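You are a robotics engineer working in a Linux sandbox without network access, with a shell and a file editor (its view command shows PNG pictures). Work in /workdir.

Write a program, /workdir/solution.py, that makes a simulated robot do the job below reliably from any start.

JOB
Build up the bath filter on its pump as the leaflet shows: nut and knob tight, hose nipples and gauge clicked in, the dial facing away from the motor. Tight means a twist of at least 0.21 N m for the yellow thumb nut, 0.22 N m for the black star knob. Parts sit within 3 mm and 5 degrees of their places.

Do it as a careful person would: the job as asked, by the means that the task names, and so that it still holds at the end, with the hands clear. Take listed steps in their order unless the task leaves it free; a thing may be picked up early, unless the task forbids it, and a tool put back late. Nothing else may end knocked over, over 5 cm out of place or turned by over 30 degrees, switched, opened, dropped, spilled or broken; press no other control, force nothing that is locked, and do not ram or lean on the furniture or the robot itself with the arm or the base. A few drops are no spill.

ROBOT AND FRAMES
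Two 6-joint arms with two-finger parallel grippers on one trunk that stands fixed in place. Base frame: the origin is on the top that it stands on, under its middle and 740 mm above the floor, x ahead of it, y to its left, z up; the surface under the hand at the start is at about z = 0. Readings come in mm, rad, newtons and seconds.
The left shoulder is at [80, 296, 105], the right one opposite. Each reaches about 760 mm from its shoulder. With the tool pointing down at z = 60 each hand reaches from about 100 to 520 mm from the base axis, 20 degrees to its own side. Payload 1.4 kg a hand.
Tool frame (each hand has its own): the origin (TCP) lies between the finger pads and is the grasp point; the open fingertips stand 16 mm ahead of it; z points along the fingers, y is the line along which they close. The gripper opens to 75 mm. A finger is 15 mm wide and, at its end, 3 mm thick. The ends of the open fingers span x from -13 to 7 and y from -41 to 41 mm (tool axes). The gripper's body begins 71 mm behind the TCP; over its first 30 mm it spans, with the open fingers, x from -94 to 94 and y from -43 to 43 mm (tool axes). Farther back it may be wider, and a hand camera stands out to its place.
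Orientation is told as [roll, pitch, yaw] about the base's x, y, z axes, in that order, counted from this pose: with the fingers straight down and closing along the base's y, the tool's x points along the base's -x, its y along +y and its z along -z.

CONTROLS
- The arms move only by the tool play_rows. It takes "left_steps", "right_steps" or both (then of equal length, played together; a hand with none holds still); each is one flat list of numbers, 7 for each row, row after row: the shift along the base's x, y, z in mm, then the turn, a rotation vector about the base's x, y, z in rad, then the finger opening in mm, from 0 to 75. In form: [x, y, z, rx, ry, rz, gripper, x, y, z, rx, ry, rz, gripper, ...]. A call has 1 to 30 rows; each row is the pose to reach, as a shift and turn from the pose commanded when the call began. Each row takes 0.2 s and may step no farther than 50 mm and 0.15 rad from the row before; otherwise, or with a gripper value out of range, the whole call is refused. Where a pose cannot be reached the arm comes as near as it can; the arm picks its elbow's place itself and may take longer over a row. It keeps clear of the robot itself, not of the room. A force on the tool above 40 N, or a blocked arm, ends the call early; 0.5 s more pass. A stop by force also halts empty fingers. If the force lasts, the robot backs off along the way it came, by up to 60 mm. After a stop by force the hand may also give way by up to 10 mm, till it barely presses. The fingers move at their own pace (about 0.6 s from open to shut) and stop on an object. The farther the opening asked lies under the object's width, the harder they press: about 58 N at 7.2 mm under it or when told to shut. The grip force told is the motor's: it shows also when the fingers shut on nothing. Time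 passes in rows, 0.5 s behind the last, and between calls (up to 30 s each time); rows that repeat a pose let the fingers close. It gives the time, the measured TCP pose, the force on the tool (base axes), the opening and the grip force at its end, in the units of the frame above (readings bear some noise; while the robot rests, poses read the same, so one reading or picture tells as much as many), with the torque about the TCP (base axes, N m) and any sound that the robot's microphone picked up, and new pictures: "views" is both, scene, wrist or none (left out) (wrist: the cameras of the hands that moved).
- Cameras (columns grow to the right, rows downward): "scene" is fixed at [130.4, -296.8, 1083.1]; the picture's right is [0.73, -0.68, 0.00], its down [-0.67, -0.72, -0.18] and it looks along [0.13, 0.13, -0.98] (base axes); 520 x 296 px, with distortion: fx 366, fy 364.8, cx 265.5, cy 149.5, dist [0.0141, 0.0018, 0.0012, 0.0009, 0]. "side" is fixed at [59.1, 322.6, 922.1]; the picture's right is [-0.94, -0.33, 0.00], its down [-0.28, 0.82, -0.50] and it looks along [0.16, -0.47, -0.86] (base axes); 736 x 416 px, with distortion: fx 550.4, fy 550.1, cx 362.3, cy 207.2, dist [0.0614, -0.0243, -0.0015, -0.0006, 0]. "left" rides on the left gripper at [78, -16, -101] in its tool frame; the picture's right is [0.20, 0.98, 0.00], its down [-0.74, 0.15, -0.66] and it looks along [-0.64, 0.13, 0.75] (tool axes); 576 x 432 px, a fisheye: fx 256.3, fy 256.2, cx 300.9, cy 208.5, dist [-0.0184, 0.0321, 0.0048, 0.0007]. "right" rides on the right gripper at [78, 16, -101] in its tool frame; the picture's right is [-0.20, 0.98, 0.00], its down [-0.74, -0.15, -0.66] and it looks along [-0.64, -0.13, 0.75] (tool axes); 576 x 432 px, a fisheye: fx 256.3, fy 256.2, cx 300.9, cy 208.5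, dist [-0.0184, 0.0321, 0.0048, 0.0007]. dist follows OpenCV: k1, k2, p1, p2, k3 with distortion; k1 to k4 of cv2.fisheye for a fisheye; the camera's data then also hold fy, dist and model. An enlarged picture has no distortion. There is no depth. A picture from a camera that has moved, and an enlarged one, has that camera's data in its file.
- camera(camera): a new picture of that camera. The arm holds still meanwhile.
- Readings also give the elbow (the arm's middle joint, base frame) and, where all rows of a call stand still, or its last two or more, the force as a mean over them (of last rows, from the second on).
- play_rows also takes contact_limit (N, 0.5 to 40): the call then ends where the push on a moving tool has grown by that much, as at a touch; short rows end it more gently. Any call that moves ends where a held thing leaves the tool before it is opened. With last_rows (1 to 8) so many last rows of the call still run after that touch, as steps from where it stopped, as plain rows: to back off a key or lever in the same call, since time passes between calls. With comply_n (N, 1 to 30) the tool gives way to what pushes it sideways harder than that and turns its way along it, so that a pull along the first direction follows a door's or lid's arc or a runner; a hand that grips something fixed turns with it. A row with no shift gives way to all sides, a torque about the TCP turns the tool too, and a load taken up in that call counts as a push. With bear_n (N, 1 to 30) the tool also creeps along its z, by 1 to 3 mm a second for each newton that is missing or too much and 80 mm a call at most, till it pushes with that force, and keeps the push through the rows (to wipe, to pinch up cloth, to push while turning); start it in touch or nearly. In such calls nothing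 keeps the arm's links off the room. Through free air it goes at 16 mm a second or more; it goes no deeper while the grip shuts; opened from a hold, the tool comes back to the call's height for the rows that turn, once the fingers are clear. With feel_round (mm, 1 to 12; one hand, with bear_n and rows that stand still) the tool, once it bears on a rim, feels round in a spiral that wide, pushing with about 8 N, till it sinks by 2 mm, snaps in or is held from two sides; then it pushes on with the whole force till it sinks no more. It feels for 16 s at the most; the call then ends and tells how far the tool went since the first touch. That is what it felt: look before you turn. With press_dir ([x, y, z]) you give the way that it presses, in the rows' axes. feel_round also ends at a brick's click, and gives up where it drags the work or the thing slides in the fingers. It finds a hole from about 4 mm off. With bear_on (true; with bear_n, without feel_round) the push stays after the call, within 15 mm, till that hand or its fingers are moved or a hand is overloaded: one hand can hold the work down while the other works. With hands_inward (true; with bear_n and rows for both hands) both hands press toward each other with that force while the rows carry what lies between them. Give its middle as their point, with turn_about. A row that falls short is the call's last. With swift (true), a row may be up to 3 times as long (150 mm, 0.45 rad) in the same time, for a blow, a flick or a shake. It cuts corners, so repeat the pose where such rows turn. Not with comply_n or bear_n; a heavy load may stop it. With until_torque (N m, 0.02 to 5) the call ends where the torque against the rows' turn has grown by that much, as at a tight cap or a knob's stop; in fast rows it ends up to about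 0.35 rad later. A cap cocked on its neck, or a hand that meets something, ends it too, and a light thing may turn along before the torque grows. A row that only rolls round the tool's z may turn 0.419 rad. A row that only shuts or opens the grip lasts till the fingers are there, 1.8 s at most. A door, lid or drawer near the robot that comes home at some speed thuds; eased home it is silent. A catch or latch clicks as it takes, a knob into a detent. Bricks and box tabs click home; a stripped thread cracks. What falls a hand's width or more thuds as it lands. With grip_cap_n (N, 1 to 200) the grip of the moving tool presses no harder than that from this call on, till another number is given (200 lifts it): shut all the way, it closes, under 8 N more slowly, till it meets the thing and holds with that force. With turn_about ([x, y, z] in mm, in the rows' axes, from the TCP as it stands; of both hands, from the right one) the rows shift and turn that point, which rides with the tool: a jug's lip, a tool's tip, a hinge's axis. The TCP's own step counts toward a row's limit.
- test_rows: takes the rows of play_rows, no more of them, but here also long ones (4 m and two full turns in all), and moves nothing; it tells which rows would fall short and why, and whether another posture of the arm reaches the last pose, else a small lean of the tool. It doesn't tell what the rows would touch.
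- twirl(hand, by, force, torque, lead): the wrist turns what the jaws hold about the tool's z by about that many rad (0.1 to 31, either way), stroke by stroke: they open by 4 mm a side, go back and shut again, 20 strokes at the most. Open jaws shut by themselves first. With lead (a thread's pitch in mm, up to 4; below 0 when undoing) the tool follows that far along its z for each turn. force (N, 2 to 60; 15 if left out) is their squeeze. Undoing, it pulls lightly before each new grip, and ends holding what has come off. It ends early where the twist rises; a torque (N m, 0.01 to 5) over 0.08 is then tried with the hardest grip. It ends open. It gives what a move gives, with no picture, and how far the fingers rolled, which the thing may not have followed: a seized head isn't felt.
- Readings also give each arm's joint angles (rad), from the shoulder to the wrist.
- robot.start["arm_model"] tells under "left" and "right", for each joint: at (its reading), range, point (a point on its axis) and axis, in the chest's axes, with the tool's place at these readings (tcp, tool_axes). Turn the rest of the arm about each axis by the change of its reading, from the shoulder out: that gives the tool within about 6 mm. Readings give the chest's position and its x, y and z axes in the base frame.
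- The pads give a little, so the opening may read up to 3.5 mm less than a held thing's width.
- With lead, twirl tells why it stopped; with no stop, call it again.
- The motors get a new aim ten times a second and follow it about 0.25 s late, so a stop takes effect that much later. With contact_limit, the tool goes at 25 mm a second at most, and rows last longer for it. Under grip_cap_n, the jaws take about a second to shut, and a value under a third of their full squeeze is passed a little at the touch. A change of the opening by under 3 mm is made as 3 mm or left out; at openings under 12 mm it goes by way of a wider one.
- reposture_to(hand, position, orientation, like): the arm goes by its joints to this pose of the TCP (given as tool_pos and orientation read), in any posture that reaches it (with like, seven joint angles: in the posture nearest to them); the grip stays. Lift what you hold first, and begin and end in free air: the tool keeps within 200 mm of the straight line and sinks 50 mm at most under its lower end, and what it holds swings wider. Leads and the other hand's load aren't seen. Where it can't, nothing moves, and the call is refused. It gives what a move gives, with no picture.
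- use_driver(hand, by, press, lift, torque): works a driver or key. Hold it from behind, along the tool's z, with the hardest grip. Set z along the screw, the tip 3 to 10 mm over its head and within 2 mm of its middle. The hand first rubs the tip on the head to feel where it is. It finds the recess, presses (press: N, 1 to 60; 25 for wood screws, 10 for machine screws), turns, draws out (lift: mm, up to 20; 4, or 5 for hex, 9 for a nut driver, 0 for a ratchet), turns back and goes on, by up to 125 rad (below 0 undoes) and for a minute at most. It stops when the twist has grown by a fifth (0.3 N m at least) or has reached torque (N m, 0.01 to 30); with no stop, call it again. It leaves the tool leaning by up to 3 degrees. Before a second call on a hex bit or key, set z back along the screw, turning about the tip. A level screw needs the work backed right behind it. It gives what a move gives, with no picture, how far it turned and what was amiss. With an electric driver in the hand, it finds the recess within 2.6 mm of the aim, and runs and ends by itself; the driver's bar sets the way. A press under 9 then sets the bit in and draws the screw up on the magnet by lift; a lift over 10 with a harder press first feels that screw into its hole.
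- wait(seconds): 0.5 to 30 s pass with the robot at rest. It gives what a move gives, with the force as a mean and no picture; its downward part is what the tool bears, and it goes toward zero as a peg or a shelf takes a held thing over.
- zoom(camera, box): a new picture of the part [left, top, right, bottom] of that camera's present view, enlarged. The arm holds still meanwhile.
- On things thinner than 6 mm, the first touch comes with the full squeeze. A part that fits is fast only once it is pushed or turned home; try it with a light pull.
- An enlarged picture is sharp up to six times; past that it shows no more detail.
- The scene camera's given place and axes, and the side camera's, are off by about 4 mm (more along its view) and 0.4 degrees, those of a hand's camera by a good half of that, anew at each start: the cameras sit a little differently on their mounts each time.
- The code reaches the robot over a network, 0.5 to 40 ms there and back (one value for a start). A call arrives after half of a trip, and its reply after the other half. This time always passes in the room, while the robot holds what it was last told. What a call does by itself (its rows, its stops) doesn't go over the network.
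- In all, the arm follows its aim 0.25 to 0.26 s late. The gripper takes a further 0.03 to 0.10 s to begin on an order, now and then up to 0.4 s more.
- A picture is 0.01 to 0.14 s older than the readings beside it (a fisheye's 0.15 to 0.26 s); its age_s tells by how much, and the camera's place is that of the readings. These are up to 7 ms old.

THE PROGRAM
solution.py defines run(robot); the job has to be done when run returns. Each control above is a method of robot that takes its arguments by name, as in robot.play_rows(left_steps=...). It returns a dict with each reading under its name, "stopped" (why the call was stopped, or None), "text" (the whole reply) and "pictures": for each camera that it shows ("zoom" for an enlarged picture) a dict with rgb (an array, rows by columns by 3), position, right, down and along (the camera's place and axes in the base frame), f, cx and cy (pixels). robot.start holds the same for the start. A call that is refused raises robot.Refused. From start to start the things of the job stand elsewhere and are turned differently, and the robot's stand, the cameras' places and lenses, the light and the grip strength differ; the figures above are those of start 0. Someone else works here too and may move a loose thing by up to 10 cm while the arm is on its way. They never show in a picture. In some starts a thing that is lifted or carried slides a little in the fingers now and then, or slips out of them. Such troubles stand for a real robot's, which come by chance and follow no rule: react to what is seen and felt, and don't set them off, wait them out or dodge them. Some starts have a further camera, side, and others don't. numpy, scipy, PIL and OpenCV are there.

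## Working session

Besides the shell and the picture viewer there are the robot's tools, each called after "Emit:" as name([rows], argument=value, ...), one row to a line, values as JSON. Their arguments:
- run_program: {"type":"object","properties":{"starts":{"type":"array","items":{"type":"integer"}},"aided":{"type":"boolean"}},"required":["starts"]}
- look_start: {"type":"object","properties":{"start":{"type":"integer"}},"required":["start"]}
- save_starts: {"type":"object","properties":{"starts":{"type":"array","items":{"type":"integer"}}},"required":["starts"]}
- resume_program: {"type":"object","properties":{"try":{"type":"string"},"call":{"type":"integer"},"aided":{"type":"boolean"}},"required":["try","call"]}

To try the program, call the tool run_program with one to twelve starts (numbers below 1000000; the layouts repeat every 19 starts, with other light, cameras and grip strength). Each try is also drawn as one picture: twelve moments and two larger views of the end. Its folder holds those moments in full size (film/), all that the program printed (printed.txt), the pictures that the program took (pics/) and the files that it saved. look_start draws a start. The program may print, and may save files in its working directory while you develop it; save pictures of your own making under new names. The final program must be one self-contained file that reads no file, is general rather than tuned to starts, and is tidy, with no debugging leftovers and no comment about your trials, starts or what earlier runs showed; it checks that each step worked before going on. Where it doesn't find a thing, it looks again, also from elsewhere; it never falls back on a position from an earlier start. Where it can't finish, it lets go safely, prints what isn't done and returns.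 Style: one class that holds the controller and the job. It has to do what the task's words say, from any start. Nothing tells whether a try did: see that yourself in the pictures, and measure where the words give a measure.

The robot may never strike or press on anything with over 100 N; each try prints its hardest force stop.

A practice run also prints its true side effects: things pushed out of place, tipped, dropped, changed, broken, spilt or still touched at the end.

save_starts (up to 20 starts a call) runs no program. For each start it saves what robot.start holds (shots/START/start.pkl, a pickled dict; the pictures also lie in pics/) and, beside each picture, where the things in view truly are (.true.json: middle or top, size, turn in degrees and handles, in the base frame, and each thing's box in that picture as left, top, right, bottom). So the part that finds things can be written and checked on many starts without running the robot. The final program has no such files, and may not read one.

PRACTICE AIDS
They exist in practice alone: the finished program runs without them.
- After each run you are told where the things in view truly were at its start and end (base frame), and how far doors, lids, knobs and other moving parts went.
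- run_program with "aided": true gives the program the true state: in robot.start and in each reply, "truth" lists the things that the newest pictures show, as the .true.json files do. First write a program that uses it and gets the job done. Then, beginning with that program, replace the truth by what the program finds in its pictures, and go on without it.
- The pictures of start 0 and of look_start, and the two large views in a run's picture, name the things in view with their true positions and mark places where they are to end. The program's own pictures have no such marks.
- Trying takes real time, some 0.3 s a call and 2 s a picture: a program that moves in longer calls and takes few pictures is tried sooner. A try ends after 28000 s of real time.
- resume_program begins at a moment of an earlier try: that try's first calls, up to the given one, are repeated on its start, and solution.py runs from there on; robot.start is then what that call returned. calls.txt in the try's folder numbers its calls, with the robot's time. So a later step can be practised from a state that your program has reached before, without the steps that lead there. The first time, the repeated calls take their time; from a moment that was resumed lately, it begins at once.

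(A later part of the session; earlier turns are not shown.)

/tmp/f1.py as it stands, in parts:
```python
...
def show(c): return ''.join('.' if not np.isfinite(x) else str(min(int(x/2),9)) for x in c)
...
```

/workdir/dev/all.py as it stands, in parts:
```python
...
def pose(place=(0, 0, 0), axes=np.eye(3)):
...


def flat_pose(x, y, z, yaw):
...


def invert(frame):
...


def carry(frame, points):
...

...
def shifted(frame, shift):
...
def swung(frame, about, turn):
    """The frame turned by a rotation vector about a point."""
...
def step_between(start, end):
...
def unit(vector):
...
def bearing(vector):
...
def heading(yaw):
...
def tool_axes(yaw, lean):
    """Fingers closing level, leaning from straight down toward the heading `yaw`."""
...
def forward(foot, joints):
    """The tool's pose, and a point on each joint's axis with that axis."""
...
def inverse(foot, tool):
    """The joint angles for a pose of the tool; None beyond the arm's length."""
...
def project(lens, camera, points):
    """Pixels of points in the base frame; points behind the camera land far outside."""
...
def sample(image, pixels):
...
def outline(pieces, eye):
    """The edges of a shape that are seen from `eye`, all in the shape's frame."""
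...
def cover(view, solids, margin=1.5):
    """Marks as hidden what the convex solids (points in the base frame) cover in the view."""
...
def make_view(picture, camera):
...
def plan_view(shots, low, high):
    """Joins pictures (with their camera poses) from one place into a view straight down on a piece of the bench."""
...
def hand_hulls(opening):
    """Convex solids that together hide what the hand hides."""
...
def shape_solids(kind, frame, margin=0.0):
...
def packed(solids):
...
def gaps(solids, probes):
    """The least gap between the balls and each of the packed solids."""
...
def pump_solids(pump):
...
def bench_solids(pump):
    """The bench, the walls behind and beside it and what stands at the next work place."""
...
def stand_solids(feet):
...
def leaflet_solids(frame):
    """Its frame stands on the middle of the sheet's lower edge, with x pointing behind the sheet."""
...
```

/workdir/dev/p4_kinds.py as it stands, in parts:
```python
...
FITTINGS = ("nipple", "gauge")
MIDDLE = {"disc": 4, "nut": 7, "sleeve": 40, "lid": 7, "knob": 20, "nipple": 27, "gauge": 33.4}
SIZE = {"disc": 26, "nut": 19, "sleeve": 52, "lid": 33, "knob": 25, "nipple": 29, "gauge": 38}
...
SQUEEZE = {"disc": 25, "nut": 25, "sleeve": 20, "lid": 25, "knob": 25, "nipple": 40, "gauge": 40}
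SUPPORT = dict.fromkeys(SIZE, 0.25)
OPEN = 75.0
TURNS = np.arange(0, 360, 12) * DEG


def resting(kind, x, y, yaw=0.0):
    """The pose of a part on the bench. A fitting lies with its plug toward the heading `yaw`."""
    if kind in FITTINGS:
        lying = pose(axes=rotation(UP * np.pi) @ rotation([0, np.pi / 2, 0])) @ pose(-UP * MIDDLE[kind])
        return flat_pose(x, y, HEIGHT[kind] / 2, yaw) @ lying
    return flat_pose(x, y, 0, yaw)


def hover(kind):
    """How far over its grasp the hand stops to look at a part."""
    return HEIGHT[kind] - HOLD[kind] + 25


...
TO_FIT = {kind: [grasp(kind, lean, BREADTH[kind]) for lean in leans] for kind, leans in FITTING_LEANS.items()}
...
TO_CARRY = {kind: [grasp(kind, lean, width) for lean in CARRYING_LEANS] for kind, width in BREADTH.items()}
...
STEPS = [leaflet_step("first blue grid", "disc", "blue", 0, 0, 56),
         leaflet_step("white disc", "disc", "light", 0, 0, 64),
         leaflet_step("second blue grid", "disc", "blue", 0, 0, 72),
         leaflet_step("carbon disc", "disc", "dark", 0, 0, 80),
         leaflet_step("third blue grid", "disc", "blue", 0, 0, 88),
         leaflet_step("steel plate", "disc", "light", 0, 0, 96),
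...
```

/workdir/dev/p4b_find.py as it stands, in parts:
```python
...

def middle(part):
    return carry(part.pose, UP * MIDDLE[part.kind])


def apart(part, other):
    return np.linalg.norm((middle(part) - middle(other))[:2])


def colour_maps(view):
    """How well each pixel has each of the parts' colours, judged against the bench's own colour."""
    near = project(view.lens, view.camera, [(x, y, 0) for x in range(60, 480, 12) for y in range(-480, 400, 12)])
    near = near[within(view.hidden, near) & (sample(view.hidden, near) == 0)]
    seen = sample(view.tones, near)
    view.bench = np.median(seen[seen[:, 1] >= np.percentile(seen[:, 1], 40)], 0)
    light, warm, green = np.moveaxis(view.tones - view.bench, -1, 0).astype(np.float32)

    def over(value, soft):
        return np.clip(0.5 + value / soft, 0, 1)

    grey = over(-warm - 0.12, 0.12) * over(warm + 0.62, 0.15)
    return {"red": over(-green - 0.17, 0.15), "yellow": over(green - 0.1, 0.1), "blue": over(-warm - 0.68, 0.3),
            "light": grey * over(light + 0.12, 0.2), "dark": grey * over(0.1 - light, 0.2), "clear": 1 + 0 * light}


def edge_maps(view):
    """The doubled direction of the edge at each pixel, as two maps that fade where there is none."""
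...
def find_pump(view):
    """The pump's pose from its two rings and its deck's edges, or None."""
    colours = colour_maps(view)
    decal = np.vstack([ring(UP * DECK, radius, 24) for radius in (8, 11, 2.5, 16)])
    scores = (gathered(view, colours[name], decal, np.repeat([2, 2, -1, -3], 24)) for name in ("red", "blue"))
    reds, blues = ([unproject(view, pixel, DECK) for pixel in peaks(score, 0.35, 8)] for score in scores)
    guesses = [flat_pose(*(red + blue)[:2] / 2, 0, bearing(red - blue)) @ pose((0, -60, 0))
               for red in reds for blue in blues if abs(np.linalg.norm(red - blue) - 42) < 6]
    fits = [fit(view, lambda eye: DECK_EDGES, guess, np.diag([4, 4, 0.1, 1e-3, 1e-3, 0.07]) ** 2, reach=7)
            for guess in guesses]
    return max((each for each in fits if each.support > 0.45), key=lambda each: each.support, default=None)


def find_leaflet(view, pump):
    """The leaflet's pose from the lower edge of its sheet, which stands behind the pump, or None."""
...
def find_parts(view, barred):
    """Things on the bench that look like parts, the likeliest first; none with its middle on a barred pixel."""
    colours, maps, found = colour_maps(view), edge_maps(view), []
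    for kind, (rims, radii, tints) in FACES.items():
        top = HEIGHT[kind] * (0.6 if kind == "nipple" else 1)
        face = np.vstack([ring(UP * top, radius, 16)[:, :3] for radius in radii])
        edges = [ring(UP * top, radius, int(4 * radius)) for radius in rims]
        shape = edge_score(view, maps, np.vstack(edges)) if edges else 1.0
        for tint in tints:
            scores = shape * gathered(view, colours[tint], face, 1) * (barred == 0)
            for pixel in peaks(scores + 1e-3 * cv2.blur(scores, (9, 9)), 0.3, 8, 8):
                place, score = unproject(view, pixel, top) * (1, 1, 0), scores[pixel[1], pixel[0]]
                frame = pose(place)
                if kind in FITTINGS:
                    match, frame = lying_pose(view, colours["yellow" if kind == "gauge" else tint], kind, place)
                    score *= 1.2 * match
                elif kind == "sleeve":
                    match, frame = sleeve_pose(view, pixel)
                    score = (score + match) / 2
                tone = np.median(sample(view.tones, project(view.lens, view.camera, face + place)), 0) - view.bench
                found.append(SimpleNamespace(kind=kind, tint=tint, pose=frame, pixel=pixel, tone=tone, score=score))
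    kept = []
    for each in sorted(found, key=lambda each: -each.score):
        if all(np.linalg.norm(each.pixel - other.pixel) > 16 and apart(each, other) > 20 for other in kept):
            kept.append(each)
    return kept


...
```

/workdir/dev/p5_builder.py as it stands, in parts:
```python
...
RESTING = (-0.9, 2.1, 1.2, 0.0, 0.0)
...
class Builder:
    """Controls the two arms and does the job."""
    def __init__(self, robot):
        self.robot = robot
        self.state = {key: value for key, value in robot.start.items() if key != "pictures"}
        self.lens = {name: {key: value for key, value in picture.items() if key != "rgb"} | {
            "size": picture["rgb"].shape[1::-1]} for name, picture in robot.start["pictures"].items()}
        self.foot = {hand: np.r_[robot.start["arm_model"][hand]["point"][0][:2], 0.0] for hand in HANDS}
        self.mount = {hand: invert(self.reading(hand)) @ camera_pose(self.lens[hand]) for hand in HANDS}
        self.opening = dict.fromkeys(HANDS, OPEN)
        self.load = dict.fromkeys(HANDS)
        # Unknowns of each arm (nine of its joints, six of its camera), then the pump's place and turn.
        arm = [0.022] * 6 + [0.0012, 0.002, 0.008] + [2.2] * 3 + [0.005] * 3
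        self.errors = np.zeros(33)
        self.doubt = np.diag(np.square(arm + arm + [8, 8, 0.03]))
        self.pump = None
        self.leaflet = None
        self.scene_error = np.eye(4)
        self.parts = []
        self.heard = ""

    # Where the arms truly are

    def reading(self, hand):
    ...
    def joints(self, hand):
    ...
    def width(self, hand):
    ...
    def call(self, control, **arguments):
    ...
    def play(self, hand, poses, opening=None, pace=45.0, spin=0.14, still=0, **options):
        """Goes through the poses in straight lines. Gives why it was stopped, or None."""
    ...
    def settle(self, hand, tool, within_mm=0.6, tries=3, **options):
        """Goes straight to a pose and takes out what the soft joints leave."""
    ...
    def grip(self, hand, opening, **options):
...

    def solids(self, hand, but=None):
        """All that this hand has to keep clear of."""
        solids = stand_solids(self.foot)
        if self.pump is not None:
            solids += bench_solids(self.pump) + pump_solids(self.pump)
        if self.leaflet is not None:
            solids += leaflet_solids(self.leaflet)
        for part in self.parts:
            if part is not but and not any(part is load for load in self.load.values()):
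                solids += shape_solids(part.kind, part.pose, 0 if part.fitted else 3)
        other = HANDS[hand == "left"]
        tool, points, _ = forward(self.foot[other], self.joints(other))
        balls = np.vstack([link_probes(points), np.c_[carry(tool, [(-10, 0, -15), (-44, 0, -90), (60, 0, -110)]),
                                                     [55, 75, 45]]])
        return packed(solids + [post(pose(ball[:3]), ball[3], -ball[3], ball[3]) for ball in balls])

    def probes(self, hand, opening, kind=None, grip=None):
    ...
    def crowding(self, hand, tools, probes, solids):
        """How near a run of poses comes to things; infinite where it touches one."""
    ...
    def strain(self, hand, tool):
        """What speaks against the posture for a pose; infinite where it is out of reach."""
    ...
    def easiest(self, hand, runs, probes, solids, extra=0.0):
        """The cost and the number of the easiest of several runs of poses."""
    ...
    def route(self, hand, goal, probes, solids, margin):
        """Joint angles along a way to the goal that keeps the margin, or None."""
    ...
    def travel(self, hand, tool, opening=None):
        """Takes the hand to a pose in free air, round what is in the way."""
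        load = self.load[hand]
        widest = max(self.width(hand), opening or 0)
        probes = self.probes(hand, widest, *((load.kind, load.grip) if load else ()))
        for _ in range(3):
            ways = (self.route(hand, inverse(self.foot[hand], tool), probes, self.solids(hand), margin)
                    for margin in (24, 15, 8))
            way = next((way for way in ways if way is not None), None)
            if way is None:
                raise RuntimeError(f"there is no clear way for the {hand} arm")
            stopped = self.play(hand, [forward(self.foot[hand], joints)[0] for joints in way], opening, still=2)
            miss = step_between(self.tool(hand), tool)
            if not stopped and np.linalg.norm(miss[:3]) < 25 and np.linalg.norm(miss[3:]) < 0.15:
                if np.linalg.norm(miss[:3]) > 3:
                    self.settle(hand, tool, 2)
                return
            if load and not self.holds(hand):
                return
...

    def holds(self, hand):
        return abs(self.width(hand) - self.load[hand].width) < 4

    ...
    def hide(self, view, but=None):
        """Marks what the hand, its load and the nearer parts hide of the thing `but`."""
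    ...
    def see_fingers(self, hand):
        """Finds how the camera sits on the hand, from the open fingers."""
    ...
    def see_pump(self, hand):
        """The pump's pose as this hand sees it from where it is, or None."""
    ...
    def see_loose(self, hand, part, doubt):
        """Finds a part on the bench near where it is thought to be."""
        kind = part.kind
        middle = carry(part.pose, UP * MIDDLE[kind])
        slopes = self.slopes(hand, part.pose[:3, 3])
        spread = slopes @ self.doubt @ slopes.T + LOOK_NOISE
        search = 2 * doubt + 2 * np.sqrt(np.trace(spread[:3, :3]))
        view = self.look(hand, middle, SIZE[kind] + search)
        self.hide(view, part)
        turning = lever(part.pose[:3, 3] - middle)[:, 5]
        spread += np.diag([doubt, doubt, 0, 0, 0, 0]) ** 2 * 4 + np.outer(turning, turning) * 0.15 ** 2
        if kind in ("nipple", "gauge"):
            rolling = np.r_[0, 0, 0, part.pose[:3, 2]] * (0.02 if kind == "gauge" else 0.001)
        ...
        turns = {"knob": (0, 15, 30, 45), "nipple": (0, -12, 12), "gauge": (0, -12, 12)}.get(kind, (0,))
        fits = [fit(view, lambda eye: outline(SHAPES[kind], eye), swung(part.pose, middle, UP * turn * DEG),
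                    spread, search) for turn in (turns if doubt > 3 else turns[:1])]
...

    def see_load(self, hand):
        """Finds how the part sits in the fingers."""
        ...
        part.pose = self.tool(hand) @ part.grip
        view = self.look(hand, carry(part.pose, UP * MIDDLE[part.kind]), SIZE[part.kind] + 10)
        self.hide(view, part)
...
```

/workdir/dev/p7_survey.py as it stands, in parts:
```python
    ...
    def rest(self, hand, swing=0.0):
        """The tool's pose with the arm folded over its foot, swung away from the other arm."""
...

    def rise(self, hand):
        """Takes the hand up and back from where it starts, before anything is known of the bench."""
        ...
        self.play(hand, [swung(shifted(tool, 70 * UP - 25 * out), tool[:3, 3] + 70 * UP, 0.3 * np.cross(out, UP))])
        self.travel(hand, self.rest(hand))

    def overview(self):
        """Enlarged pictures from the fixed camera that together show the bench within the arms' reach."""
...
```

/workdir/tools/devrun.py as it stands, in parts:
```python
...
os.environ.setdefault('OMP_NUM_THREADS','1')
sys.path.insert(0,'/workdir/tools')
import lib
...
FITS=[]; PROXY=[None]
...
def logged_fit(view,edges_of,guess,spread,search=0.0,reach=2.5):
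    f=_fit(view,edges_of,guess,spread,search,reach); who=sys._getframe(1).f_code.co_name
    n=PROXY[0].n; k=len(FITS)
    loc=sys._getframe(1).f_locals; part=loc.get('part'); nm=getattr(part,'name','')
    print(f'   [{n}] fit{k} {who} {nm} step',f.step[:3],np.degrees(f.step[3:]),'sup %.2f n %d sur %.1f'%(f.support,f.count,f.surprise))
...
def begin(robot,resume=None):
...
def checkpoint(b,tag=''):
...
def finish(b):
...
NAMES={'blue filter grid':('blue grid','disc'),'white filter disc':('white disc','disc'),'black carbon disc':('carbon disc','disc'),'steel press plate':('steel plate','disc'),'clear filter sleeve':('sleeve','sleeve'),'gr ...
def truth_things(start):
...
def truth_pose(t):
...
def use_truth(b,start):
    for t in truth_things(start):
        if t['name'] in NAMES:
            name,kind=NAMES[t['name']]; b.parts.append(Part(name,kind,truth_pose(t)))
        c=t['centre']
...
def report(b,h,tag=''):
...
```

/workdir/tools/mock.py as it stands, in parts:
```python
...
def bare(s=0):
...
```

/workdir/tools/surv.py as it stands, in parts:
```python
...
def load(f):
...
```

```bash
cd /workdir; python3 - <<'E'
s=open('dev/p4_kinds.py').read()
s=s.replace('''SUPPORT = dict.fromkeys(SIZE, 0.25)
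''','''SUPPORT = dict.fromkeys(SIZE, 0.25)
PITCH = {"nut": 1.55, "knob": 1.25}
# How far over its seat a part is let go, or comes to rest before it is screwed or pushed home
LOOSE = {"disc": 1.5, "nut": 9.7, "sleeve": 0.5, "lid": 1.5, "knob": 7.6, "nipple": 5, "gauge": 5}
''')
s=s.replace('''TURNS = np.arange(0, 360, 12) * DEG
''','''TURNS = np.arange(0, 360, 10) * DEG
FINE_TURNS = np.arange(0, 360, 4) * DEG
''')
s=s.replace('''def hover(kind):''','''def middle(part):
    return carry(part.pose, UP * MIDDLE[part.kind])


def apart(part, other):
    return np.linalg.norm((middle(part) - middle(other))[:2])


def levelled(part):
    """The pose of a part on the bench without the tilt that a fit leaves, and a round one unturned."""
    frame = resting(part.kind, 0, 0, bearing(-part.pose[:3, 2]) if part.kind in FITTINGS else 0)
    return shifted(frame, middle(part) - carry(frame, UP * MIDDLE[part.kind]))


def holding(frame, grip, turn, rise=0.0):
    """The tool's pose that holds a part over a place, turned about the vertical."""
    return shifted(swung(frame @ invert(grip), frame[:3, 3], UP * turn), UP * rise)


def entry(step):
    """How far over its seat a part is just clear of the rod or of its port."""
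    return (DECK if step.kind in FITTINGS else ROD_TOP) + 4 - step.seat[2]


def hover(kind):''')
open('dev/p4_kinds.py','w').write(s)
s=open('dev/p4b_find.py').read()
a=s.index('def middle'); b=s.index('def colour_maps'); s=s[:a]+s[b:]
s=s.replace("pixel=pixel, tone=tone, score=score))","pixel=pixel, tone=tone, score=score,\n                                             fitted=False))")
open('dev/p4b_find.py','w').write(s)

s=open('dev/p5_builder.py').read()
s=s.replace('''        self.parts = []
''','''        self.parts = []
        self.refuted = []
        self.steps = list(STEPS)
        self.calibrated = set()
''')
s=s.replace('''    def solids(self, hand, but=None):
        """All that this hand has to keep clear of."""''','''    def solids(self, hand, but=None, folded=False):
        """All that this hand has to keep clear of, with the other arm as it is or folded."""''')
s=s.replace("forward(self.foot[other], self.joints(other))","forward(self.foot[other], np.r_[0, RESTING] if folded else self.joints(other))")
a=s.index('        for _ in range(3):\n            ways'); b=s.index('    def holds')
s=s[:a]+'''        goal = inverse(self.foot[hand], tool)
        if goal is None:
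            raise RuntimeError("a pose is out of reach")
        ways = (self.route(hand, goal, probes, self.solids(hand), margin) for margin in (24, 15, 8))
        way = next((way for way in ways if way is not None), None)
        if way is None:
            raise RuntimeError(f"there is no clear way for the {hand} arm")
        stopped = self.play(hand, [forward(self.foot[hand], joints)[0] for joints in way], opening, still=2)
        miss = step_between(self.tool(hand), tool)
        if stopped or np.linalg.norm(miss[:3]) > 25 or np.linalg.norm(miss[3:]) > 0.15:
            raise RuntimeError(f"the {hand} arm was held up: {stopped or 'it fell short'}")
        if np.linalg.norm(miss[:3]) > 3:
            self.settle(hand, tool, 2)

'''+s[b:]
s=s.replace("        middle = carry(part.pose, UP * MIDDLE[kind])\n","        centre = middle(part)\n").replace("self.look(hand, middle, SIZE[kind] + search)","self.look(hand, centre, SIZE[kind] + search)").replace("part.pose[:3, 3] - middle)","part.pose[:3, 3] - centre)").replace("swung(part.pose, middle, UP","swung(part.pose, centre, UP")
s=s.replace('if kind in ("nipple", "gauge"):','if kind in FITTINGS:')
s=s.replace("self.look(hand, carry(part.pose, UP * MIDDLE[part.kind]), SIZE[part.kind] + 10)","self.look(hand, middle(part), SIZE[part.kind] + 10)")
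s+='''
    def see_seated(self, hand, step, part, rises):
        """How far over its seat a part that was let go sits, or None where it isn't seen there."""
        seat = self.pump @ pose(step.seat)
        part.pose = pose(seat[:3, 3] + UP * rises[0], part.pose[:3, :3])
        view = self.look(hand, middle(part), SIZE[part.kind] + 14)
        self.hide(view, part)
        spread = np.diag([1.0, 1.0, 1.5, 0.015, 0.015, 0.15 if part.kind in ("knob", "gauge") else 0.001]) ** 2
        turns = {"knob": (0, 20, 40), "gauge": (0, -10, 10)}.get(part.kind, (0,))
        guesses = [flat_pose(*seat[:3, 3] + UP * rise, bearing(part.pose[:3, 0]) + turn * DEG)
                   for rise in rises for turn in turns]
        found = max((fit(view, lambda eye: outline(SHAPES[part.kind], eye), guess, spread, search=3)
                     for guess in guesses), key=lambda each: each.support)
        if found.support < SUPPORT[part.kind]:
            return None
        part.pose = found.pose
        return found.pose[2, 3] - seat[2, 3]
'''
open('dev/p5_builder.py','w').write(s)

s=open('dev/p7_survey.py').read()
s=s.replace('''    def rise(self, hand):''','''    def fold(self, hand, swing=0.0):
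        miss = step_between(self.tool(hand), self.rest(hand, swing))
        if np.linalg.norm(miss[:3]) > 25 or np.linalg.norm(miss[3:]) > 0.15:
            self.travel(hand, self.rest(hand, swing))

    def rise(self, hand):''').replace("        self.travel(hand, self.rest(hand))\n","        self.fold(hand)\n")
s+='''
    def loose(self):
        return [part for part in self.parts if not part.fitted and not any(part is load for load in self.load.values())]

    def note(self, view):
        """Takes in what a view straight down shows of the pump, the leaflet and the loose parts."""
        colour_maps(view)
        if self.pump is None:
            self.pump = find_pump(view)
            if self.pump is None:
                return
        if self.leaflet is None:
            self.leaflet = find_leaflet(view, self.pump)
        barred = self.barred(view)
        room = cv2.distanceTransform(1 - barred, cv2.DIST_L2, 3) * PLAN_STEP
        seen = find_parts(view, barred)
        for part in seen:
            part.score *= 0.7 ** sum(part.kind == other.kind and apart(part, other) < 15 for other in self.refuted)
        loose = self.loose()
        seen += [part for part in loose
                 if sample(room, project(view.lens, view.camera, middle(part)))[0] < SIZE[part.kind]]
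        self.parts = [part for part in self.parts if not any(part is other for other in loose)]
        for part in sorted(seen, key=lambda part: -part.score):
            if part.score > 0.4 and all(apart(part, other) > 20 for other in self.loose()):
                self.parts.append(part)

    def candidates(self, step, least=0.0):
        """The likeliest parts with the look of this step's part, and how many more there should be."""
        look = step.kind, step.tint
        wanted = sum((each.kind, each.tint) == look for each in self.steps)
        alike = [part for part in self.loose() if (part.kind, part.tint) == look and part.score > least]
        alike = sorted(alike, key=lambda part: -part.score)[:wanted]
        return alike, wanted - len(alike)

    def views(self):
        """Views of the bench: from the fixed camera with the arms out of its way in turn, then from the hands."""
        for swing in (0.0, 0.9, -0.9):
            for hand in HANDS:
                if self.crowding(hand, [self.rest(hand, swing)], self.probes(hand, OPEN), self.solids(hand)) < 1:
                    self.fold(hand, swing)
            yield self.overview()
        for hand in HANDS:
            for swing in np.array([0.0, -0.8, 0.8, -1.6, 1.6]) + bearing(self.pump[:3, 3] - self.foot[hand]):
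                tool = pose(self.foot[hand] + 250 * heading(swing) + 215 * UP, tool_axes(swing, 25 * DEG))
                self.use(hand)
                if self.easiest(hand, [[tool]], self.probes(hand, OPEN), self.solids(hand))[0] < 8:
                    self.travel(hand, tool, OPEN)
                    yield self.glance(hand)

    def glance(self, hand):
        """What a hand's camera sees of the bench, as a view straight down."""
        picture, camera = self.call("camera", camera=hand)["pictures"][hand], self.camera(hand)
        own = make_view(picture, camera)
        cover(own, [carry(self.tool(hand), hull) for hull in hand_hulls(self.width(hand))])
        view = plan_view([(picture, camera)], camera[:2, 3] - 400, camera[:2, 3] + 400)
        mask = plan_view([(picture | {"rgb": np.dstack([255 * own.hidden] * 3)}, camera)],
                         camera[:2, 3] - 400, camera[:2, 3] + 400)
        view.hidden |= mask.lens["rgb"][..., 0] > 0
        return view

    def survey(self):
        """Finds the pump, the leaflet and as many of the parts as the fixed camera can show."""
        self.note(self.overview())
        for hand in HANDS:
            self.rise(hand)
        for _, view in zip(range(3), self.views()):
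            self.note(view)
            if self.pump is None:
                raise RuntimeError("the pump is not to be seen")
            if not any(self.candidates(step, 0.62)[1] for step in self.steps):
                break

    def locate(self, step):
        """The parts that may serve for a step, searched for where they aren't known."""
        views = self.views()
        while True:
            alike, missing = self.candidates(step)
            if alike and not (missing and step.tint == "light"):
                break
            view = next(views, None)
            if view is None:
                raise RuntimeError(f"the {step.name} is not to be seen")
            self.note(view)
        if step.tint == "light":
            return [max(alike, key=lambda part: part.tone[2])]
        return [part for part in alike if part.score > 0.8 * alike[0].score]

    def use(self, hand):
        """Folds the other arm away and, the first time, learns this arm's errors from looks at the pump."""
        self.fold(HANDS[hand == "left"])
        if hand in self.calibrated:
            return
        outward, looks = bearing(self.pump[:3, 3] - self.foot[hand]), 0
        options = [(back, lean, share) for back, lean in ((40, 25), (100, 30), (170, 38), (260, 45), (360, 50))
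                   for share in (1, 0.5, 0.2)]
        for turn in (0.2, -0.7, 1.1, -0.3, 0.6):
            runs = [[pose(self.pump[:3, 3] + 210 * UP - back * heading(outward + share * turn),
                          tool_axes(outward + share * turn, lean * DEG))] for back, lean, share in options]
            cost, best = self.easiest(hand, runs, self.probes(hand, OPEN), self.solids(hand),
                                      [back / 60 + 4 * (1 - share) for back, _, share in options])
            if cost < np.inf and looks < 3:
                self.travel(hand, runs[best][0], OPEN)
                if not looks:
                    self.see_fingers(hand)
                looks += self.see_pump(hand) is not None
        self.calibrated.add(hand)
'''
open('dev/p7_survey.py','w').write(s)
s=open('dev/p4b_find.py').read()
s=s.replace('''    return max((each for each in fits if each.support > 0.45), key=lambda each: each.support, default=None)''','''    best = max(fits, key=lambda each: each.support, default=None)
    return flat_pose(*best.pose[:2, 3], 0, bearing(best.pose[:3, 0])) if best and best.support > 0.45 else None''')
open('dev/p4b_find.py','w').write(s)
E
cat > dev/p6_plan.py <<'E'

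    # Planning

    def plan_hold(self, hand, frame, way, rises, solids, turns=TURNS, extra=0.0):
        """The cost and the turn about the vertical at which a part is easiest to hold over a place."""
        runs = [[holding(frame, way.grip, turn, rise) for rise in rises] for turn in turns]
        cost, best = self.easiest(hand, runs, self.probes(hand, way.gape), solids, extra)
        return cost, turns[best]

    def plan_pick(self, hand, kind, frame, way, solids):
        return self.plan_hold(hand, frame, way, (0, hover(kind)), solids, (0.0,) if kind in FITTINGS else TURNS)

    def plan_fit(self, hand, step, way, solids):
        lowest = max(76 - step.seat[2], 0) if step.kind == "disc" else 0
        turns = FINE_TURNS if step.kind in FITTINGS else TURNS
        return self.plan_hold(hand, self.pump @ pose(step.seat), way, (lowest, entry(step) + 14), solids, turns,
                              np.abs(turns - np.pi) * (step.kind == "gauge"))

    def spots(self, part, centre):
        """Free places on the bench for a part, those near a point first."""
        places = np.array([(x, y, 0) for x in range(40, 620, 30) for y in range(-690, 691, 30)], float)
        solids = packed(stand_solids(self.foot) + bench_solids(self.pump)[1:] + pump_solids(self.pump)
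                        + ([] if self.leaflet is None else leaflet_solids(self.leaflet))
                        + [solid for other in self.loose() if other is not part
                           for solid in shape_solids(other.kind, other.pose)])
        room = np.array([gaps(solids, np.r_[place + 8 * UP, SIZE[part.kind]][None]).min() for place in places])
        on_bench = (np.abs(carry(invert(self.pump), places)[:, :2]) < (400, 540)).all(1)
        merit = np.linalg.norm(places - centre, axis=1) - 3 * np.minimum(room, 45)
        return [places[k] for k in np.argsort(merit) if room[k] > 15 and on_bench[k]]

    def plan(self, step, parts):
        """Which part to take, and how; with a `spot` where it first has to be laid down anew."""
        kind = step.kind
        fits = [(self.plan_fit(hand, step, way, self.solids(hand, folded=True))[0], hand, way)
                for hand in HANDS for way in TO_FIT[kind]]
        fits = [each for each in fits if each[0] < np.inf]
        if not fits:
            raise RuntimeError(f"no arm can get to the place of the {step.name}")

        def takes(part, frame, options):
            solids = {hand: self.solids(hand, part, folded=True) for hand in HANDS}
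            for cost, hand, way in options:
                more, turn = self.plan_pick(hand, kind, frame, way, solids[hand])
                if more < np.inf:
                    yield SimpleNamespace(cost=cost + more, part=part, hand=hand, way=way, turn=turn, spot=None)

        def cheapest(plans):
            return min(plans, key=lambda each: each.cost, default=SimpleNamespace(cost=np.inf))

        best = cheapest(plan for part in parts for plan in takes(part, levelled(part), fits))
        least, fitter, _ = min(fits, key=lambda each: each[0])
        for part in parts if best.cost > least + 10 else ():
            carries = [(6.0, hand, way) for hand in HANDS for way in TO_CARRY[kind]]
            picks = sorted(takes(part, levelled(part), carries), key=lambda each: each.cost)[:8]
            solids = {hand: self.solids(hand, part, folded=True) for hand in HANDS}
            home = self.foot[fitter] + 350 * unit(middle(part) - self.foot[fitter]) * (1, 1, 0)
            for count, place in enumerate(self.spots(part, home)[:60] if picks else ()):
                if count >= 6 and best.cost < least + 22:
                    break
                for turn in (0, -35, 35, -70, 70) if kind in FITTINGS else (0,):
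                    spot = resting(kind, *place[:2], bearing(place - self.foot[fitter]) + turn * DEG)
                    onward = cheapest(takes(part, spot, fits)).cost
                    for pick in picks:
                        if pick.cost + onward < best.cost:
                            more = self.plan_pick(pick.hand, kind, spot, pick.way, solids[pick.hand])[0] - 2
                            best = cheapest([best, SimpleNamespace(**vars(pick) | {
                                "cost": pick.cost + onward + more, "spot": spot})])
        if best.cost == np.inf:
            raise RuntimeError(f"no hand can take the {step.name} where it lies")
        return best

    def arc(self, hand, tool, about, probes, solids, most):
        """How far the tool can swing about a vertical line: clockwise (below 0) and back."""
        ends = []
        for sign in (-1, 1):
            turns = sign * np.arange(0, most + 1e-6, 4 * DEG)
            fine = [self.strain(hand, each) < 5 and self.crowding(hand, [each], probes, solids) < np.inf
                    for each in (swung(tool, about, UP * turn) for turn in turns[1:])]
            ends.append(turns[(fine + [False]).index(False)])
        return ends
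E
rm -f dev/p6_job.py
cat > dev/p8_handle.py <<'E'

    # Handling the parts

    def refute(self, part):
        self.refuted.append(part)
        self.parts = [other for other in self.parts if other is not part]

    def pick(self, plan):
        """Takes a part from the bench. False where a closer look calls for another plan."""
        hand, part, way = plan.hand, plan.part, plan.way

        def target(rise):
            return holding(levelled(part), way.grip, plan.turn, rise)

        high = hover(part.kind)
        self.use(hand)
        self.travel(hand, target(high), way.gape)
        for doubt, rise in ((6, high - 21), (1, 0)):
            if not self.see_loose(hand, part, doubt):
                self.refute(part)
                raise RuntimeError(f"the {part.kind} is not where it was")
            part.score = 1.0
            if self.easiest(hand, [[target(0)]], self.probes(hand, way.gape), self.solids(hand, part))[0] == np.inf:
                return False
            if self.settle(hand, target(rise), pace=15):
                raise RuntimeError(f"the hand met something on its way down to the {part.kind}")
        self.grip(hand, 0, grip_cap_n=SQUEEZE[part.kind])
        part.grip, part.width, part.gape = invert(self.tool(hand)) @ part.pose, way.width, way.gape
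        part.grip[1, 3] -= carry(part.grip, UP * way.at)[1]
        self.load[hand] = part
        self.check_hold(hand)
        self.play(hand, [shifted(self.tool(hand), 25 * UP)], pace=15, still=2)
        self.check_hold(hand)
        self.see_load(hand)
        return True

    def check_hold(self, hand):
        if not self.holds(hand):
            raise RuntimeError(f"the {self.load[hand].kind} is not held")

    def let_go(self, hand, rise):
        part = self.load[hand]
        part.pose = self.tool(hand) @ part.grip
        self.grip(hand, part.gape)
        self.load[hand] = None
        self.play(hand, [shifted(self.tool(hand), UP * rise)], pace=20, still=2)

    def put_down(self, hand, spot):
        part = self.load[hand]
        cost, turn = self.plan_pick(hand, part.kind, spot, part, self.solids(hand))
        if cost == np.inf:
            raise RuntimeError(f"the {part.kind} cannot be laid down as it is held")
        self.travel(hand, holding(spot, part.grip, turn, 25))
        self.check_hold(hand)
        self.see_load(hand)
        self.settle(hand, holding(spot, part.grip, turn, 0.8), 1.0, 2, pace=10)
        self.let_go(hand, hover(part.kind))
        part.pose = spot

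    def fetch(self, step):
        """Gets a step's part into the hand that can fit it, and gives that hand."""
        for _ in range(6):
            plan = self.plan(step, self.locate(step))
            if self.pick(plan):
                if plan.spot is None:
                    return plan.hand
                self.put_down(plan.hand, plan.spot)
        raise RuntimeError(f"the {step.name} cannot be taken up")

    def aim(self, hand, step):
        """Brings the held part just over the rod or its port. Gives its seat as seen from there, and its turn."""
        part = self.load[hand]
        cost, turn = self.plan_fit(hand, step, part, self.solids(hand))
        if cost == np.inf:
            raise RuntimeError(f"the {step.name} cannot be fitted as it is held")
        self.travel(hand, holding(self.pump @ pose(step.seat), part.grip, turn, entry(step) + 14))
        for _ in range(6):
            self.check_hold(hand)
            pump, seen = self.see_pump(hand), self.see_load(hand)
            seat = (self.pump if pump is None else pump) @ pose(step.seat)
            target = holding(seat, part.grip, turn, entry(step))
            miss = step_between(self.tool(hand) @ part.grip, target @ part.grip)
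            if seen and np.linalg.norm(miss * (1, 1, 0.3, 25, 25, 0)) < 0.9:
                return seat, turn
            self.settle(hand, target, 0.5)
        raise RuntimeError(f"the {step.name} cannot be lined up")
E
cat > dev/p9_job.py <<'E'
E
sed -i 's/width=width, gape=/at=at, width=width, gape=/' dev/p4_kinds.py
cat > solution.py <<'E'
import sys; sys.path.insert(0,'/workdir/tools')
from devrun import *
import traceback
def run(robot):
    b,p=begin(robot)
    try:
        b.survey(); inventory(b); checkpoint(b,'survey')
        b.steps=b.steps[10:]
        for st in STEPS[:10]: b.parts.append(SimpleNamespace(kind=st.kind,tint=st.tint,pose=b.pump@pose(st.seat),fitted=True))
        st=STEPS[11]
        h=b.fetch(st); part=b.load[h]; report(b,h,'picked'); checkpoint(b,'picked')
        seat,turn=b.aim(h,st); checkpoint(b,'aimed'); b.aimed=(h,seat,turn); checkpoint(b)
        for rise in (15,12,9,6,3,0):
            b.play(h,[holding(seat,part.grip,turn,rise)],pace=3,still=2)
            r=invert(seat)@b.tool(h)@part.grip; print(rise,'rel',r[:3,3],np.degrees(r[:2,2]),'F',b.state[h+'_force'])
        b.see_load(h); b.call('camera',camera=h); b.let_go(h,25); print(b.see_seated(h,st,part,(4,0,8))); checkpoint(b,'loose')
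    except Exception: traceback.print_exc(file=sys.stdout)
    finish(b)
E
python3 - <<'E'
s=open('/workdir/tools/devrun.py').read()
s=s.replace("nm=getattr(part,'name','')","nm=getattr(part,'kind','')")
s=s.replace("    n=PROXY[0].n; k=len(FITS)\n","    if who in('<genexpr>','<listcomp>'): who=sys._getframe(2).f_code.co_name\n    if who in('find_pump','sleeve_pose') or PROXY[0] is None: return f\n    n=PROXY[0].n; k=len(FITS)\n")
s=s.replace("for t in truth_things(start):\n        if t['name'] in NAMES:\n            name,kind=NAMES[t['name']]; b.parts.append(Part(name,kind,truth_pose(t)))","for t in truth_things(start):\n        if t['name'] in NAMES:\n            name,kind=NAMES[t['name']]; b.parts.append(SimpleNamespace(name=name,kind=kind,tint=TINT[name],pose=truth_pose(t),fitted=False,score=1.0,tone=np.array([0,0,name=='white disc'])))")
s+='''
TINT={'blue grid':'blue','white disc':'light','carbon disc':'dark','steel plate':'light','sleeve':'clear','lid':'light','nut':'yellow','knob':'dark','red nipple':'red','blue nipple':'blue','gauge':'dark'}
def inventory(b):
    print('pump',b.pump[:2,3],round(np.degrees(bearing(b.pump[:3,0]))),'leaflet',b.leaflet is not None)
    print('parts',' | '.join('%s %s %d,%d %.2f'%(q.tint,q.kind,*middle(q)[:2],q.score)+(' h%d'%np.degrees(bearing(-q.pose[:3,2])) if q.kind in FITTINGS else '') for q in b.loose()))
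_plan=Builder.plan
def logged_plan(self,step,parts):
    t=time.time(); p=_plan(self,step,parts)
    print('PLAN',step.name,middle(p.part)[:2],p.hand,'lean',p.way.lean,'cost %.1f'%p.cost,'' if p.spot is None else 'via %s'%carry(p.spot,UP*MIDDLE[step.kind])[:2],'(%.1fs)'%(time.time()-t))
    return p
Builder.plan=logged_plan
'''
open('/workdir/tools/devrun.py','w').write(s)
E
export OMP_NUM_THREADS=1 OPENBLAS_NUM_THREADS=1
cat > /tmp/f2.py <<'E'
import sys; sys.path.insert(0,'/workdir/tools')
from mock import *
P=pickle.load(open('/tmp/pl.pkl','rb')); W={}
for f in('/tmp/w0.pkl','/tmp/w1.pkl'): W.update(pickle.load(open(f,'rb')))
def layout(s):
    b=bare(s); use_truth(b,s); leaf=b.leaflet; pump=b.pump; b.parts=[]
    if pump is None: pump=P[s][0]
    b.pump=pump; b.leaflet=leaf if leaf is not None else P[s][1]
    for name,kind,c,hd in W[s]:
        b.parts.append(SimpleNamespace(name=name,kind=kind,tint=TINT[name],pose=resting(kind,c[0],c[1],hd if kind in FITTINGS else 0),fitted=False,score=1.0,tone=np.array([0,0,name=='white disc'])))
    return b
if __name__=='__main__':
  for s in map(int,sys.argv[1:]):
    b=layout(s); out=[]; t0=time.time()
    for st in STEPS:
        try:
            al=b.candidates(st)[0]
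            if st.tint=='light': al=[max(al,key=lambda q:q.tone[2])]
            p=_p=lib.Builder.__dict__['plan'] and devrun_plan(b,st,al) if False else sys.modules['devrun']._plan(b,st,al); part=p.part
            out.append('%s%d:%.0f%s'%(p.hand[0],p.way.lean,p.cost,'' if p.spot is None else '*'))
        except (RuntimeError,ValueError) as e:
            out.append('FAIL(%s)'%st.name); part=al[0] if al else None
        if part: part.fitted=True; part.pose=b.pump@pose(st.seat)
        b.steps=b.steps[1:]
    print(s,' '.join(out),'%.0fs'%(time.time()-t0),flush=True)
E
python3 -c "
import pickle; W=pickle.load(open('/tmp/w0.pkl','rb')); print(W[0][-3:],[len(v) for v in W.values()])"; (python3 /tmp/f2.py 0 1 2 3 4 5 6 > /tmp/o1 2>&1 &  python3 /tmp/f2.py 7 8 9 10 11 12 13 >/tmp/o2 2>&1; wait; cat /tmp/o1 /tmp/o2)
```

```text
[('red nipple', 'nipple', [460.0, -231.0, 9.0], np.float64(-2.4434609527920617)), ('blue nipple', 'nipple', [378.0, -275.0, 9.0], np.float64(-2.4434609527920617)), ('gauge', 'gauge', [402.0, -340.0, 10.0], np.float64(2.530727415391778))] [13, 13, 13, 13, 13, 13, 13]
0 r31:2 l31:3 l31:3 r31:8 r23:4 r23:4 FAIL(thumb nut) r30:1 r45:15* r28:0 r15:15* r0:15* r15:12* 10s
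1 l31:2 l31:3 l31:3 l23:4 l23:4 l31:4 l23:4 l30:0 l34:3 l28:0 r0:13* l0:14* r0:12* 6s
2 r31:3 r31:3 r23:3 r23:4 r23:4 r23:4 r0:15* r38:0 r18:4 r28:0 r30:5 r15:16* r0:12* 6s
3 l31:3 l31:3 l31:3 l23:5 l23:4 l23:5 l23:6 l30:1 l26:3 l28:0 l30:9 r15:12* FAIL(red nipple) 4s
4 r31:3 r23:3 r15:8 r31:4 l45:14* r31:4 r31:4 r38:1 r34:4 r28:0 r0:17* r32:11 r15:12* 5s
5 r31:2 r31:3 r31:3 r23:4 r23:4 r23:4 r23:4 r38:0 r18:4 r28:1 r30:5 r0:11* FAIL(red nipple) 3s
6 r31:2 r31:3 r31:3 r23:4 r31:4 r23:4 r31:5 r30:0 r18:5 r28:0 r30:19* r32:4 r0:13* 4s
7 l31:2 l31:3 l31:3 r31:4 l23:4 l45:16* r31:4 r38:1 r34:4 l20:4 FAIL(gauge) l32:3 l15:12* 9s
8 l31:2 l31:3 l23:4 l31:4 l23:5 l23:4 l31:4 l30:0 l26:3 l36:0 r15:16* r32:11 r30:14* 5s
9 r31:2 r31:3 r31:3 r23:4 r31:4 r23:4 r15:7 r30:0 r26:3 r20:1 r30:5 r0:14* r0:12* 4s
10 l31:2 l15:5 l23:4 l31:4 l0:14* l23:4 l23:4 l30:0 l34:3 l36:0 FAIL(gauge) FAIL(blue nipple) l32:3 5s
11 r31:2 r0:12* r31:3 r23:4 r23:4 r23:4 r23:4 r38:0 r26:3 r28:0 r30:5 r40:3 r40:9 4s
12 r31:2 r31:3 r31:3 r23:4 r23:4 r31:4 r23:4 r38:1 r26:3 r28:1 r30:5 FAIL(blue nipple) r15:12* 4s
13 l23:3 l31:3 l31:4 l23:4 r38:16* l23:4 r0:13* l30:1 l34:3 l28:0 l15:13* r45:12* r30:14* 7s
```

Emit:
run_program(starts=[11])

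```text
start 11: the program ran to its end; ended at 96 s after 96 calls; force stops 0; side effects: none; picture: runs/020_start11/film.png
truly, at the start (base frame, mm): blue filter grid middle [228.0, 17.0, 4.0], turned 136.0 degrees; white filter disc middle [50.0, 98.0, 4.0], turned 112.0 degrees; blue filter grid middle [147.0, -133.0, 4.0], turned -163.0 degrees; black carbon disc middle [361.0, 108.0, 4.0], turned 137.0 degrees; blue filter grid middle [223.0, 107.0, 4.0], turned -160.0 degrees; steel press plate middle [325.0, -11.0, 4.0], turned -67.0 degrees; clear filter sleeve middle [374.0, -386.0, 40.0], turned -19.0 degrees; grey filter lid middle [198.0, -347.0, 7.0], turned 61.0 degrees; yellow thumb nut middle [180.0, -63.0, 7.0], turned 163.0 degrees; black star knob middle [195.0, -429.0, 15.0], turned 127.0 degrees; red hose nipple middle [374.0, -277.0, 9.0], turned -22.0 degrees; blue hose nipple middle [307.0, -451.0, 9.0], turned 168.0 degrees; pressure gauge middle [477.0, -414.0, 10.0], turned -132.0 degrees; filter leaflet middle [545.0, -111.0, 133.0], turned -99.0 degrees; fittings holder middle [278.0, -555.0, 12.0], turned -90.0 degrees; green lens middle [328.0, -713.0, 23.0], turned -90.0 degrees
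truly, at the end (base frame, mm): blue filter grid middle [228.0, 17.0, 4.0], turned 136.0 degrees; white filter disc middle [50.0, 98.0, 4.0], turned 112.0 degrees; blue filter grid middle [147.0, -133.0, 4.0], turned -163.0 degrees; black carbon disc middle [361.0, 108.0, 4.0], turned 137.0 degrees; blue filter grid middle [223.0, 107.0, 4.0], turned -160.0 degrees; steel press plate middle [325.0, -11.0, 4.0], turned -67.0 degrees; clear filter sleeve middle [374.0, -386.0, 40.0], turned -19.0 degrees; grey filter lid middle [198.0, -347.0, 7.0], turned 61.0 degrees; yellow thumb nut middle [180.0, -63.0, 7.0], turned 163.0 degrees; black star knob middle [195.0, -429.0, 15.0], turned 127.0 degrees; red hose nipple middle [374.0, -277.0, 9.0], turned -22.0 degrees; blue hose nipple middle [262.0, -140.0, 63.0], turned -169.0 degrees; pressure gauge middle [477.0, -414.0, 10.0], turned -132.0 degrees; filter leaflet middle [545.0, -111.0, 133.0], turned -99.0 degrees; fittings holder middle [278.0, -555.0, 12.0], turned -90.0 degrees
.03 -0.03 -0.14] sup 0.97 n 125 sur 1.8
   [56] fit1 see_pump  step [-1.41  9.2   3.21] [ 0.86 -0.84 -0.07] sup 1.00 n 210 sur 1.0
   [58] fit2 see_pump  step [-1.53  3.05 -0.39] [ 0.27 -0.01  0.02] sup 0.97 n 246 sur 2.2
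   [60] fit3 see_pump  step [ 1.27 -0.49  0.14] [ 0.02 -0.01 -0.02] sup 0.97 n 173 sur 1.2
   [62] fit4 see_loose nipple step [-3.74  0.65  1.56] [ 0.07  0.21 -1.12] sup 0.55 n 183 sur 2.1
   [62] fit5 see_loose nipple step [ 0.81  1.08 -1.07] [ 0.09  0.1  -0.93] sup 0.32 n 185 sur 1.1
   [62] fit6 see_loose nipple step [-0.84  4.53 -0.02] [ 0.02  0.05 -0.79] sup 0.29 n 188 sur 0.5
   [66] fit7 see_loose nipple step [-0.46  1.24  0.4 ] [0.04 0.1  0.56] sup 0.63 n 169 sur 0.8
   [72] fit8 see_load nipple step [ 1.13 -0.19 -0.69] [0.84 0.26 1.32] sup 0.71 n 38 sur 3.1
  picked t=63.8 tool [ 276.46 -447.24   44.29] F [0.5, 0.0, -2.1] T [-0.01, 0.01, 0.02] w 11.0 38.4
== checkpoint 72 t=63.8 picked
   [75] fit9 see_pump  step [-1.9   2.86 -0.34] [0.38 0.03 0.54] sup 0.95 n 114 sur 2.1
   [76] fit10 see_load nipple step [-0.61 -2.82 -1.25] [ 0.45 -0.12  0.74] sup 0.73 n 50 sur 4.1
   [80] fit11 see_pump  step [ 0.36 -0.35 -0.18] [-0.02  0.14 -0.18] sup 0.96 n 136 sur 1.2
   [81] fit12 see_load nipple step [-0.61 -0.08 -0.26] [ 0.01 -0.5   0.01] sup 0.75 n 51 sur 0.5
   [84] fit13 see_pump  step [ 0.18 -0.73 -0.16] [ 0.07  0.08 -0.22] sup 0.96 n 135 sur 1.6
   [85] fit14 see_load nipple step [-0.46  0.14  0.01] [-0.01 -0.1  -0.03] sup 0.83 n 52 sur 0.5
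== checkpoint 85 t=83.4 aimed
== checkpoint 85 t=83.4 
15 rel [ 1.59  0.6  18.81] [-0.98 -0.18] F [-4.9, 0.2, 4.8]
12 rel [ 3.4   0.59 18.22] [-2.15  0.18] F [-3.0, -1.1, 6.9]
9 rel [1.46 0.68 9.77] [-0.34 -0.55] F [0.7, -1.2, 5.9]
6 rel [0.97 0.86 8.42] [-0.68 -0.07] F [0.7, -0.2, 5.2]
3 rel [1.19 0.97 6.56] [-1.19 -0.01] F [-3.6, 1.0, 10.6]
0 rel [2.77 0.5  5.9 ] [-1.83  0.4 ] F [-13.1, 0.5, 10.1]
   [92] fit15 see_load nipple step [-1.1  -1.46 -1.89] [ 0.96 -2.67  1.67] sup 0.51 n 54 sur 3.2
   [96] fit16 see_seated nipple step [-0.56 -0.2   1.39] [1.08 0.36 0.  ] sup 0.65 n 107 sur 1.7
   [96] fit17 see_seated nipple step [ 0.98 -0.49  0.6 ] [ 0.68  0.14 -0.  ] sup 0.69 n 110 sur 1.4
   [96] fit18 see_seated nipple step [-0.76 -0.1  -0.05] [ 1.22 -0.57  0.  ] sup 0.66 n 105 sur 1.7
0.6001160491949307
== checkpoint 96 t=95.6 loose
errors L [0. 0. 0. 0. 0. 0. 0. 0. 0.] [0. 0. 0.] [0. 0. 0.]
errors R [-0.41 -0.81  0.66  1.41  0.65 -0.39  0.03  0.03 -0.4 ] [ 3.43 -0.63 -1.48] [-0.16 -0.12  0.04]
```

```bash
cd /workdir; head -8 runs/020_start11/printed.txt | cut -c1-600; cd runs/020_start11; python3 ../../tools/montage.py /workdir/view/m.png 4 0.7 f004.jpg f007.jpg f008.jpg f010.jpg f013.jpg f014.jpg f015.jpg f017.jpg
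```

```text
pump [ 288.44 -202.72] 0 leaflet True
parts blue nipple 312,-453 1.06 h-15 | light disc 331,-14 0.99 | light disc 57,93 0.99 | blue disc 234,13 0.98 | blue disc 229,102 0.98 | yellow nut 184,-66 0.98 | blue disc 153,-135 0.98 | red nipple 379,-281 0.96 h70 | light lid 202,-349 0.94 | dark disc 366,104 0.93 | dark gauge 481,-417 0.91 h-45 | dark knob 200,-430 0.76 | clear sleeve 378,-389 0.72 | dark knob 186,362 0.43
== checkpoint 53 t=30.1 survey
PLAN blue nipple [ 312.56 -453.8 ] right lean 32 cost 3.6  (0.1s)
   [55] fit0 see_fingers  step [-3.44  0.53  1.69] [ 0.03 -0.03 -0.14] sup 0.97 n 125 sur 1.8
   [56] fit1 see_pump  step [-1.41  9.2   3.21] [ 0.86 -0.84 -0.07] sup 1.00 n 210 sur 1.0
   [58] fit2 see_pump  step [-1.53  3.05 -0.39] [ 0.27 -0.01  0.02] sup 0.97 n 246 sur 2.2
   [60] fit3 see_pump  step [ 1.27 -0.49  0.14] [ 0.02 -0.01 -0.02] sup 0.97 n 173 sur 1.2
```

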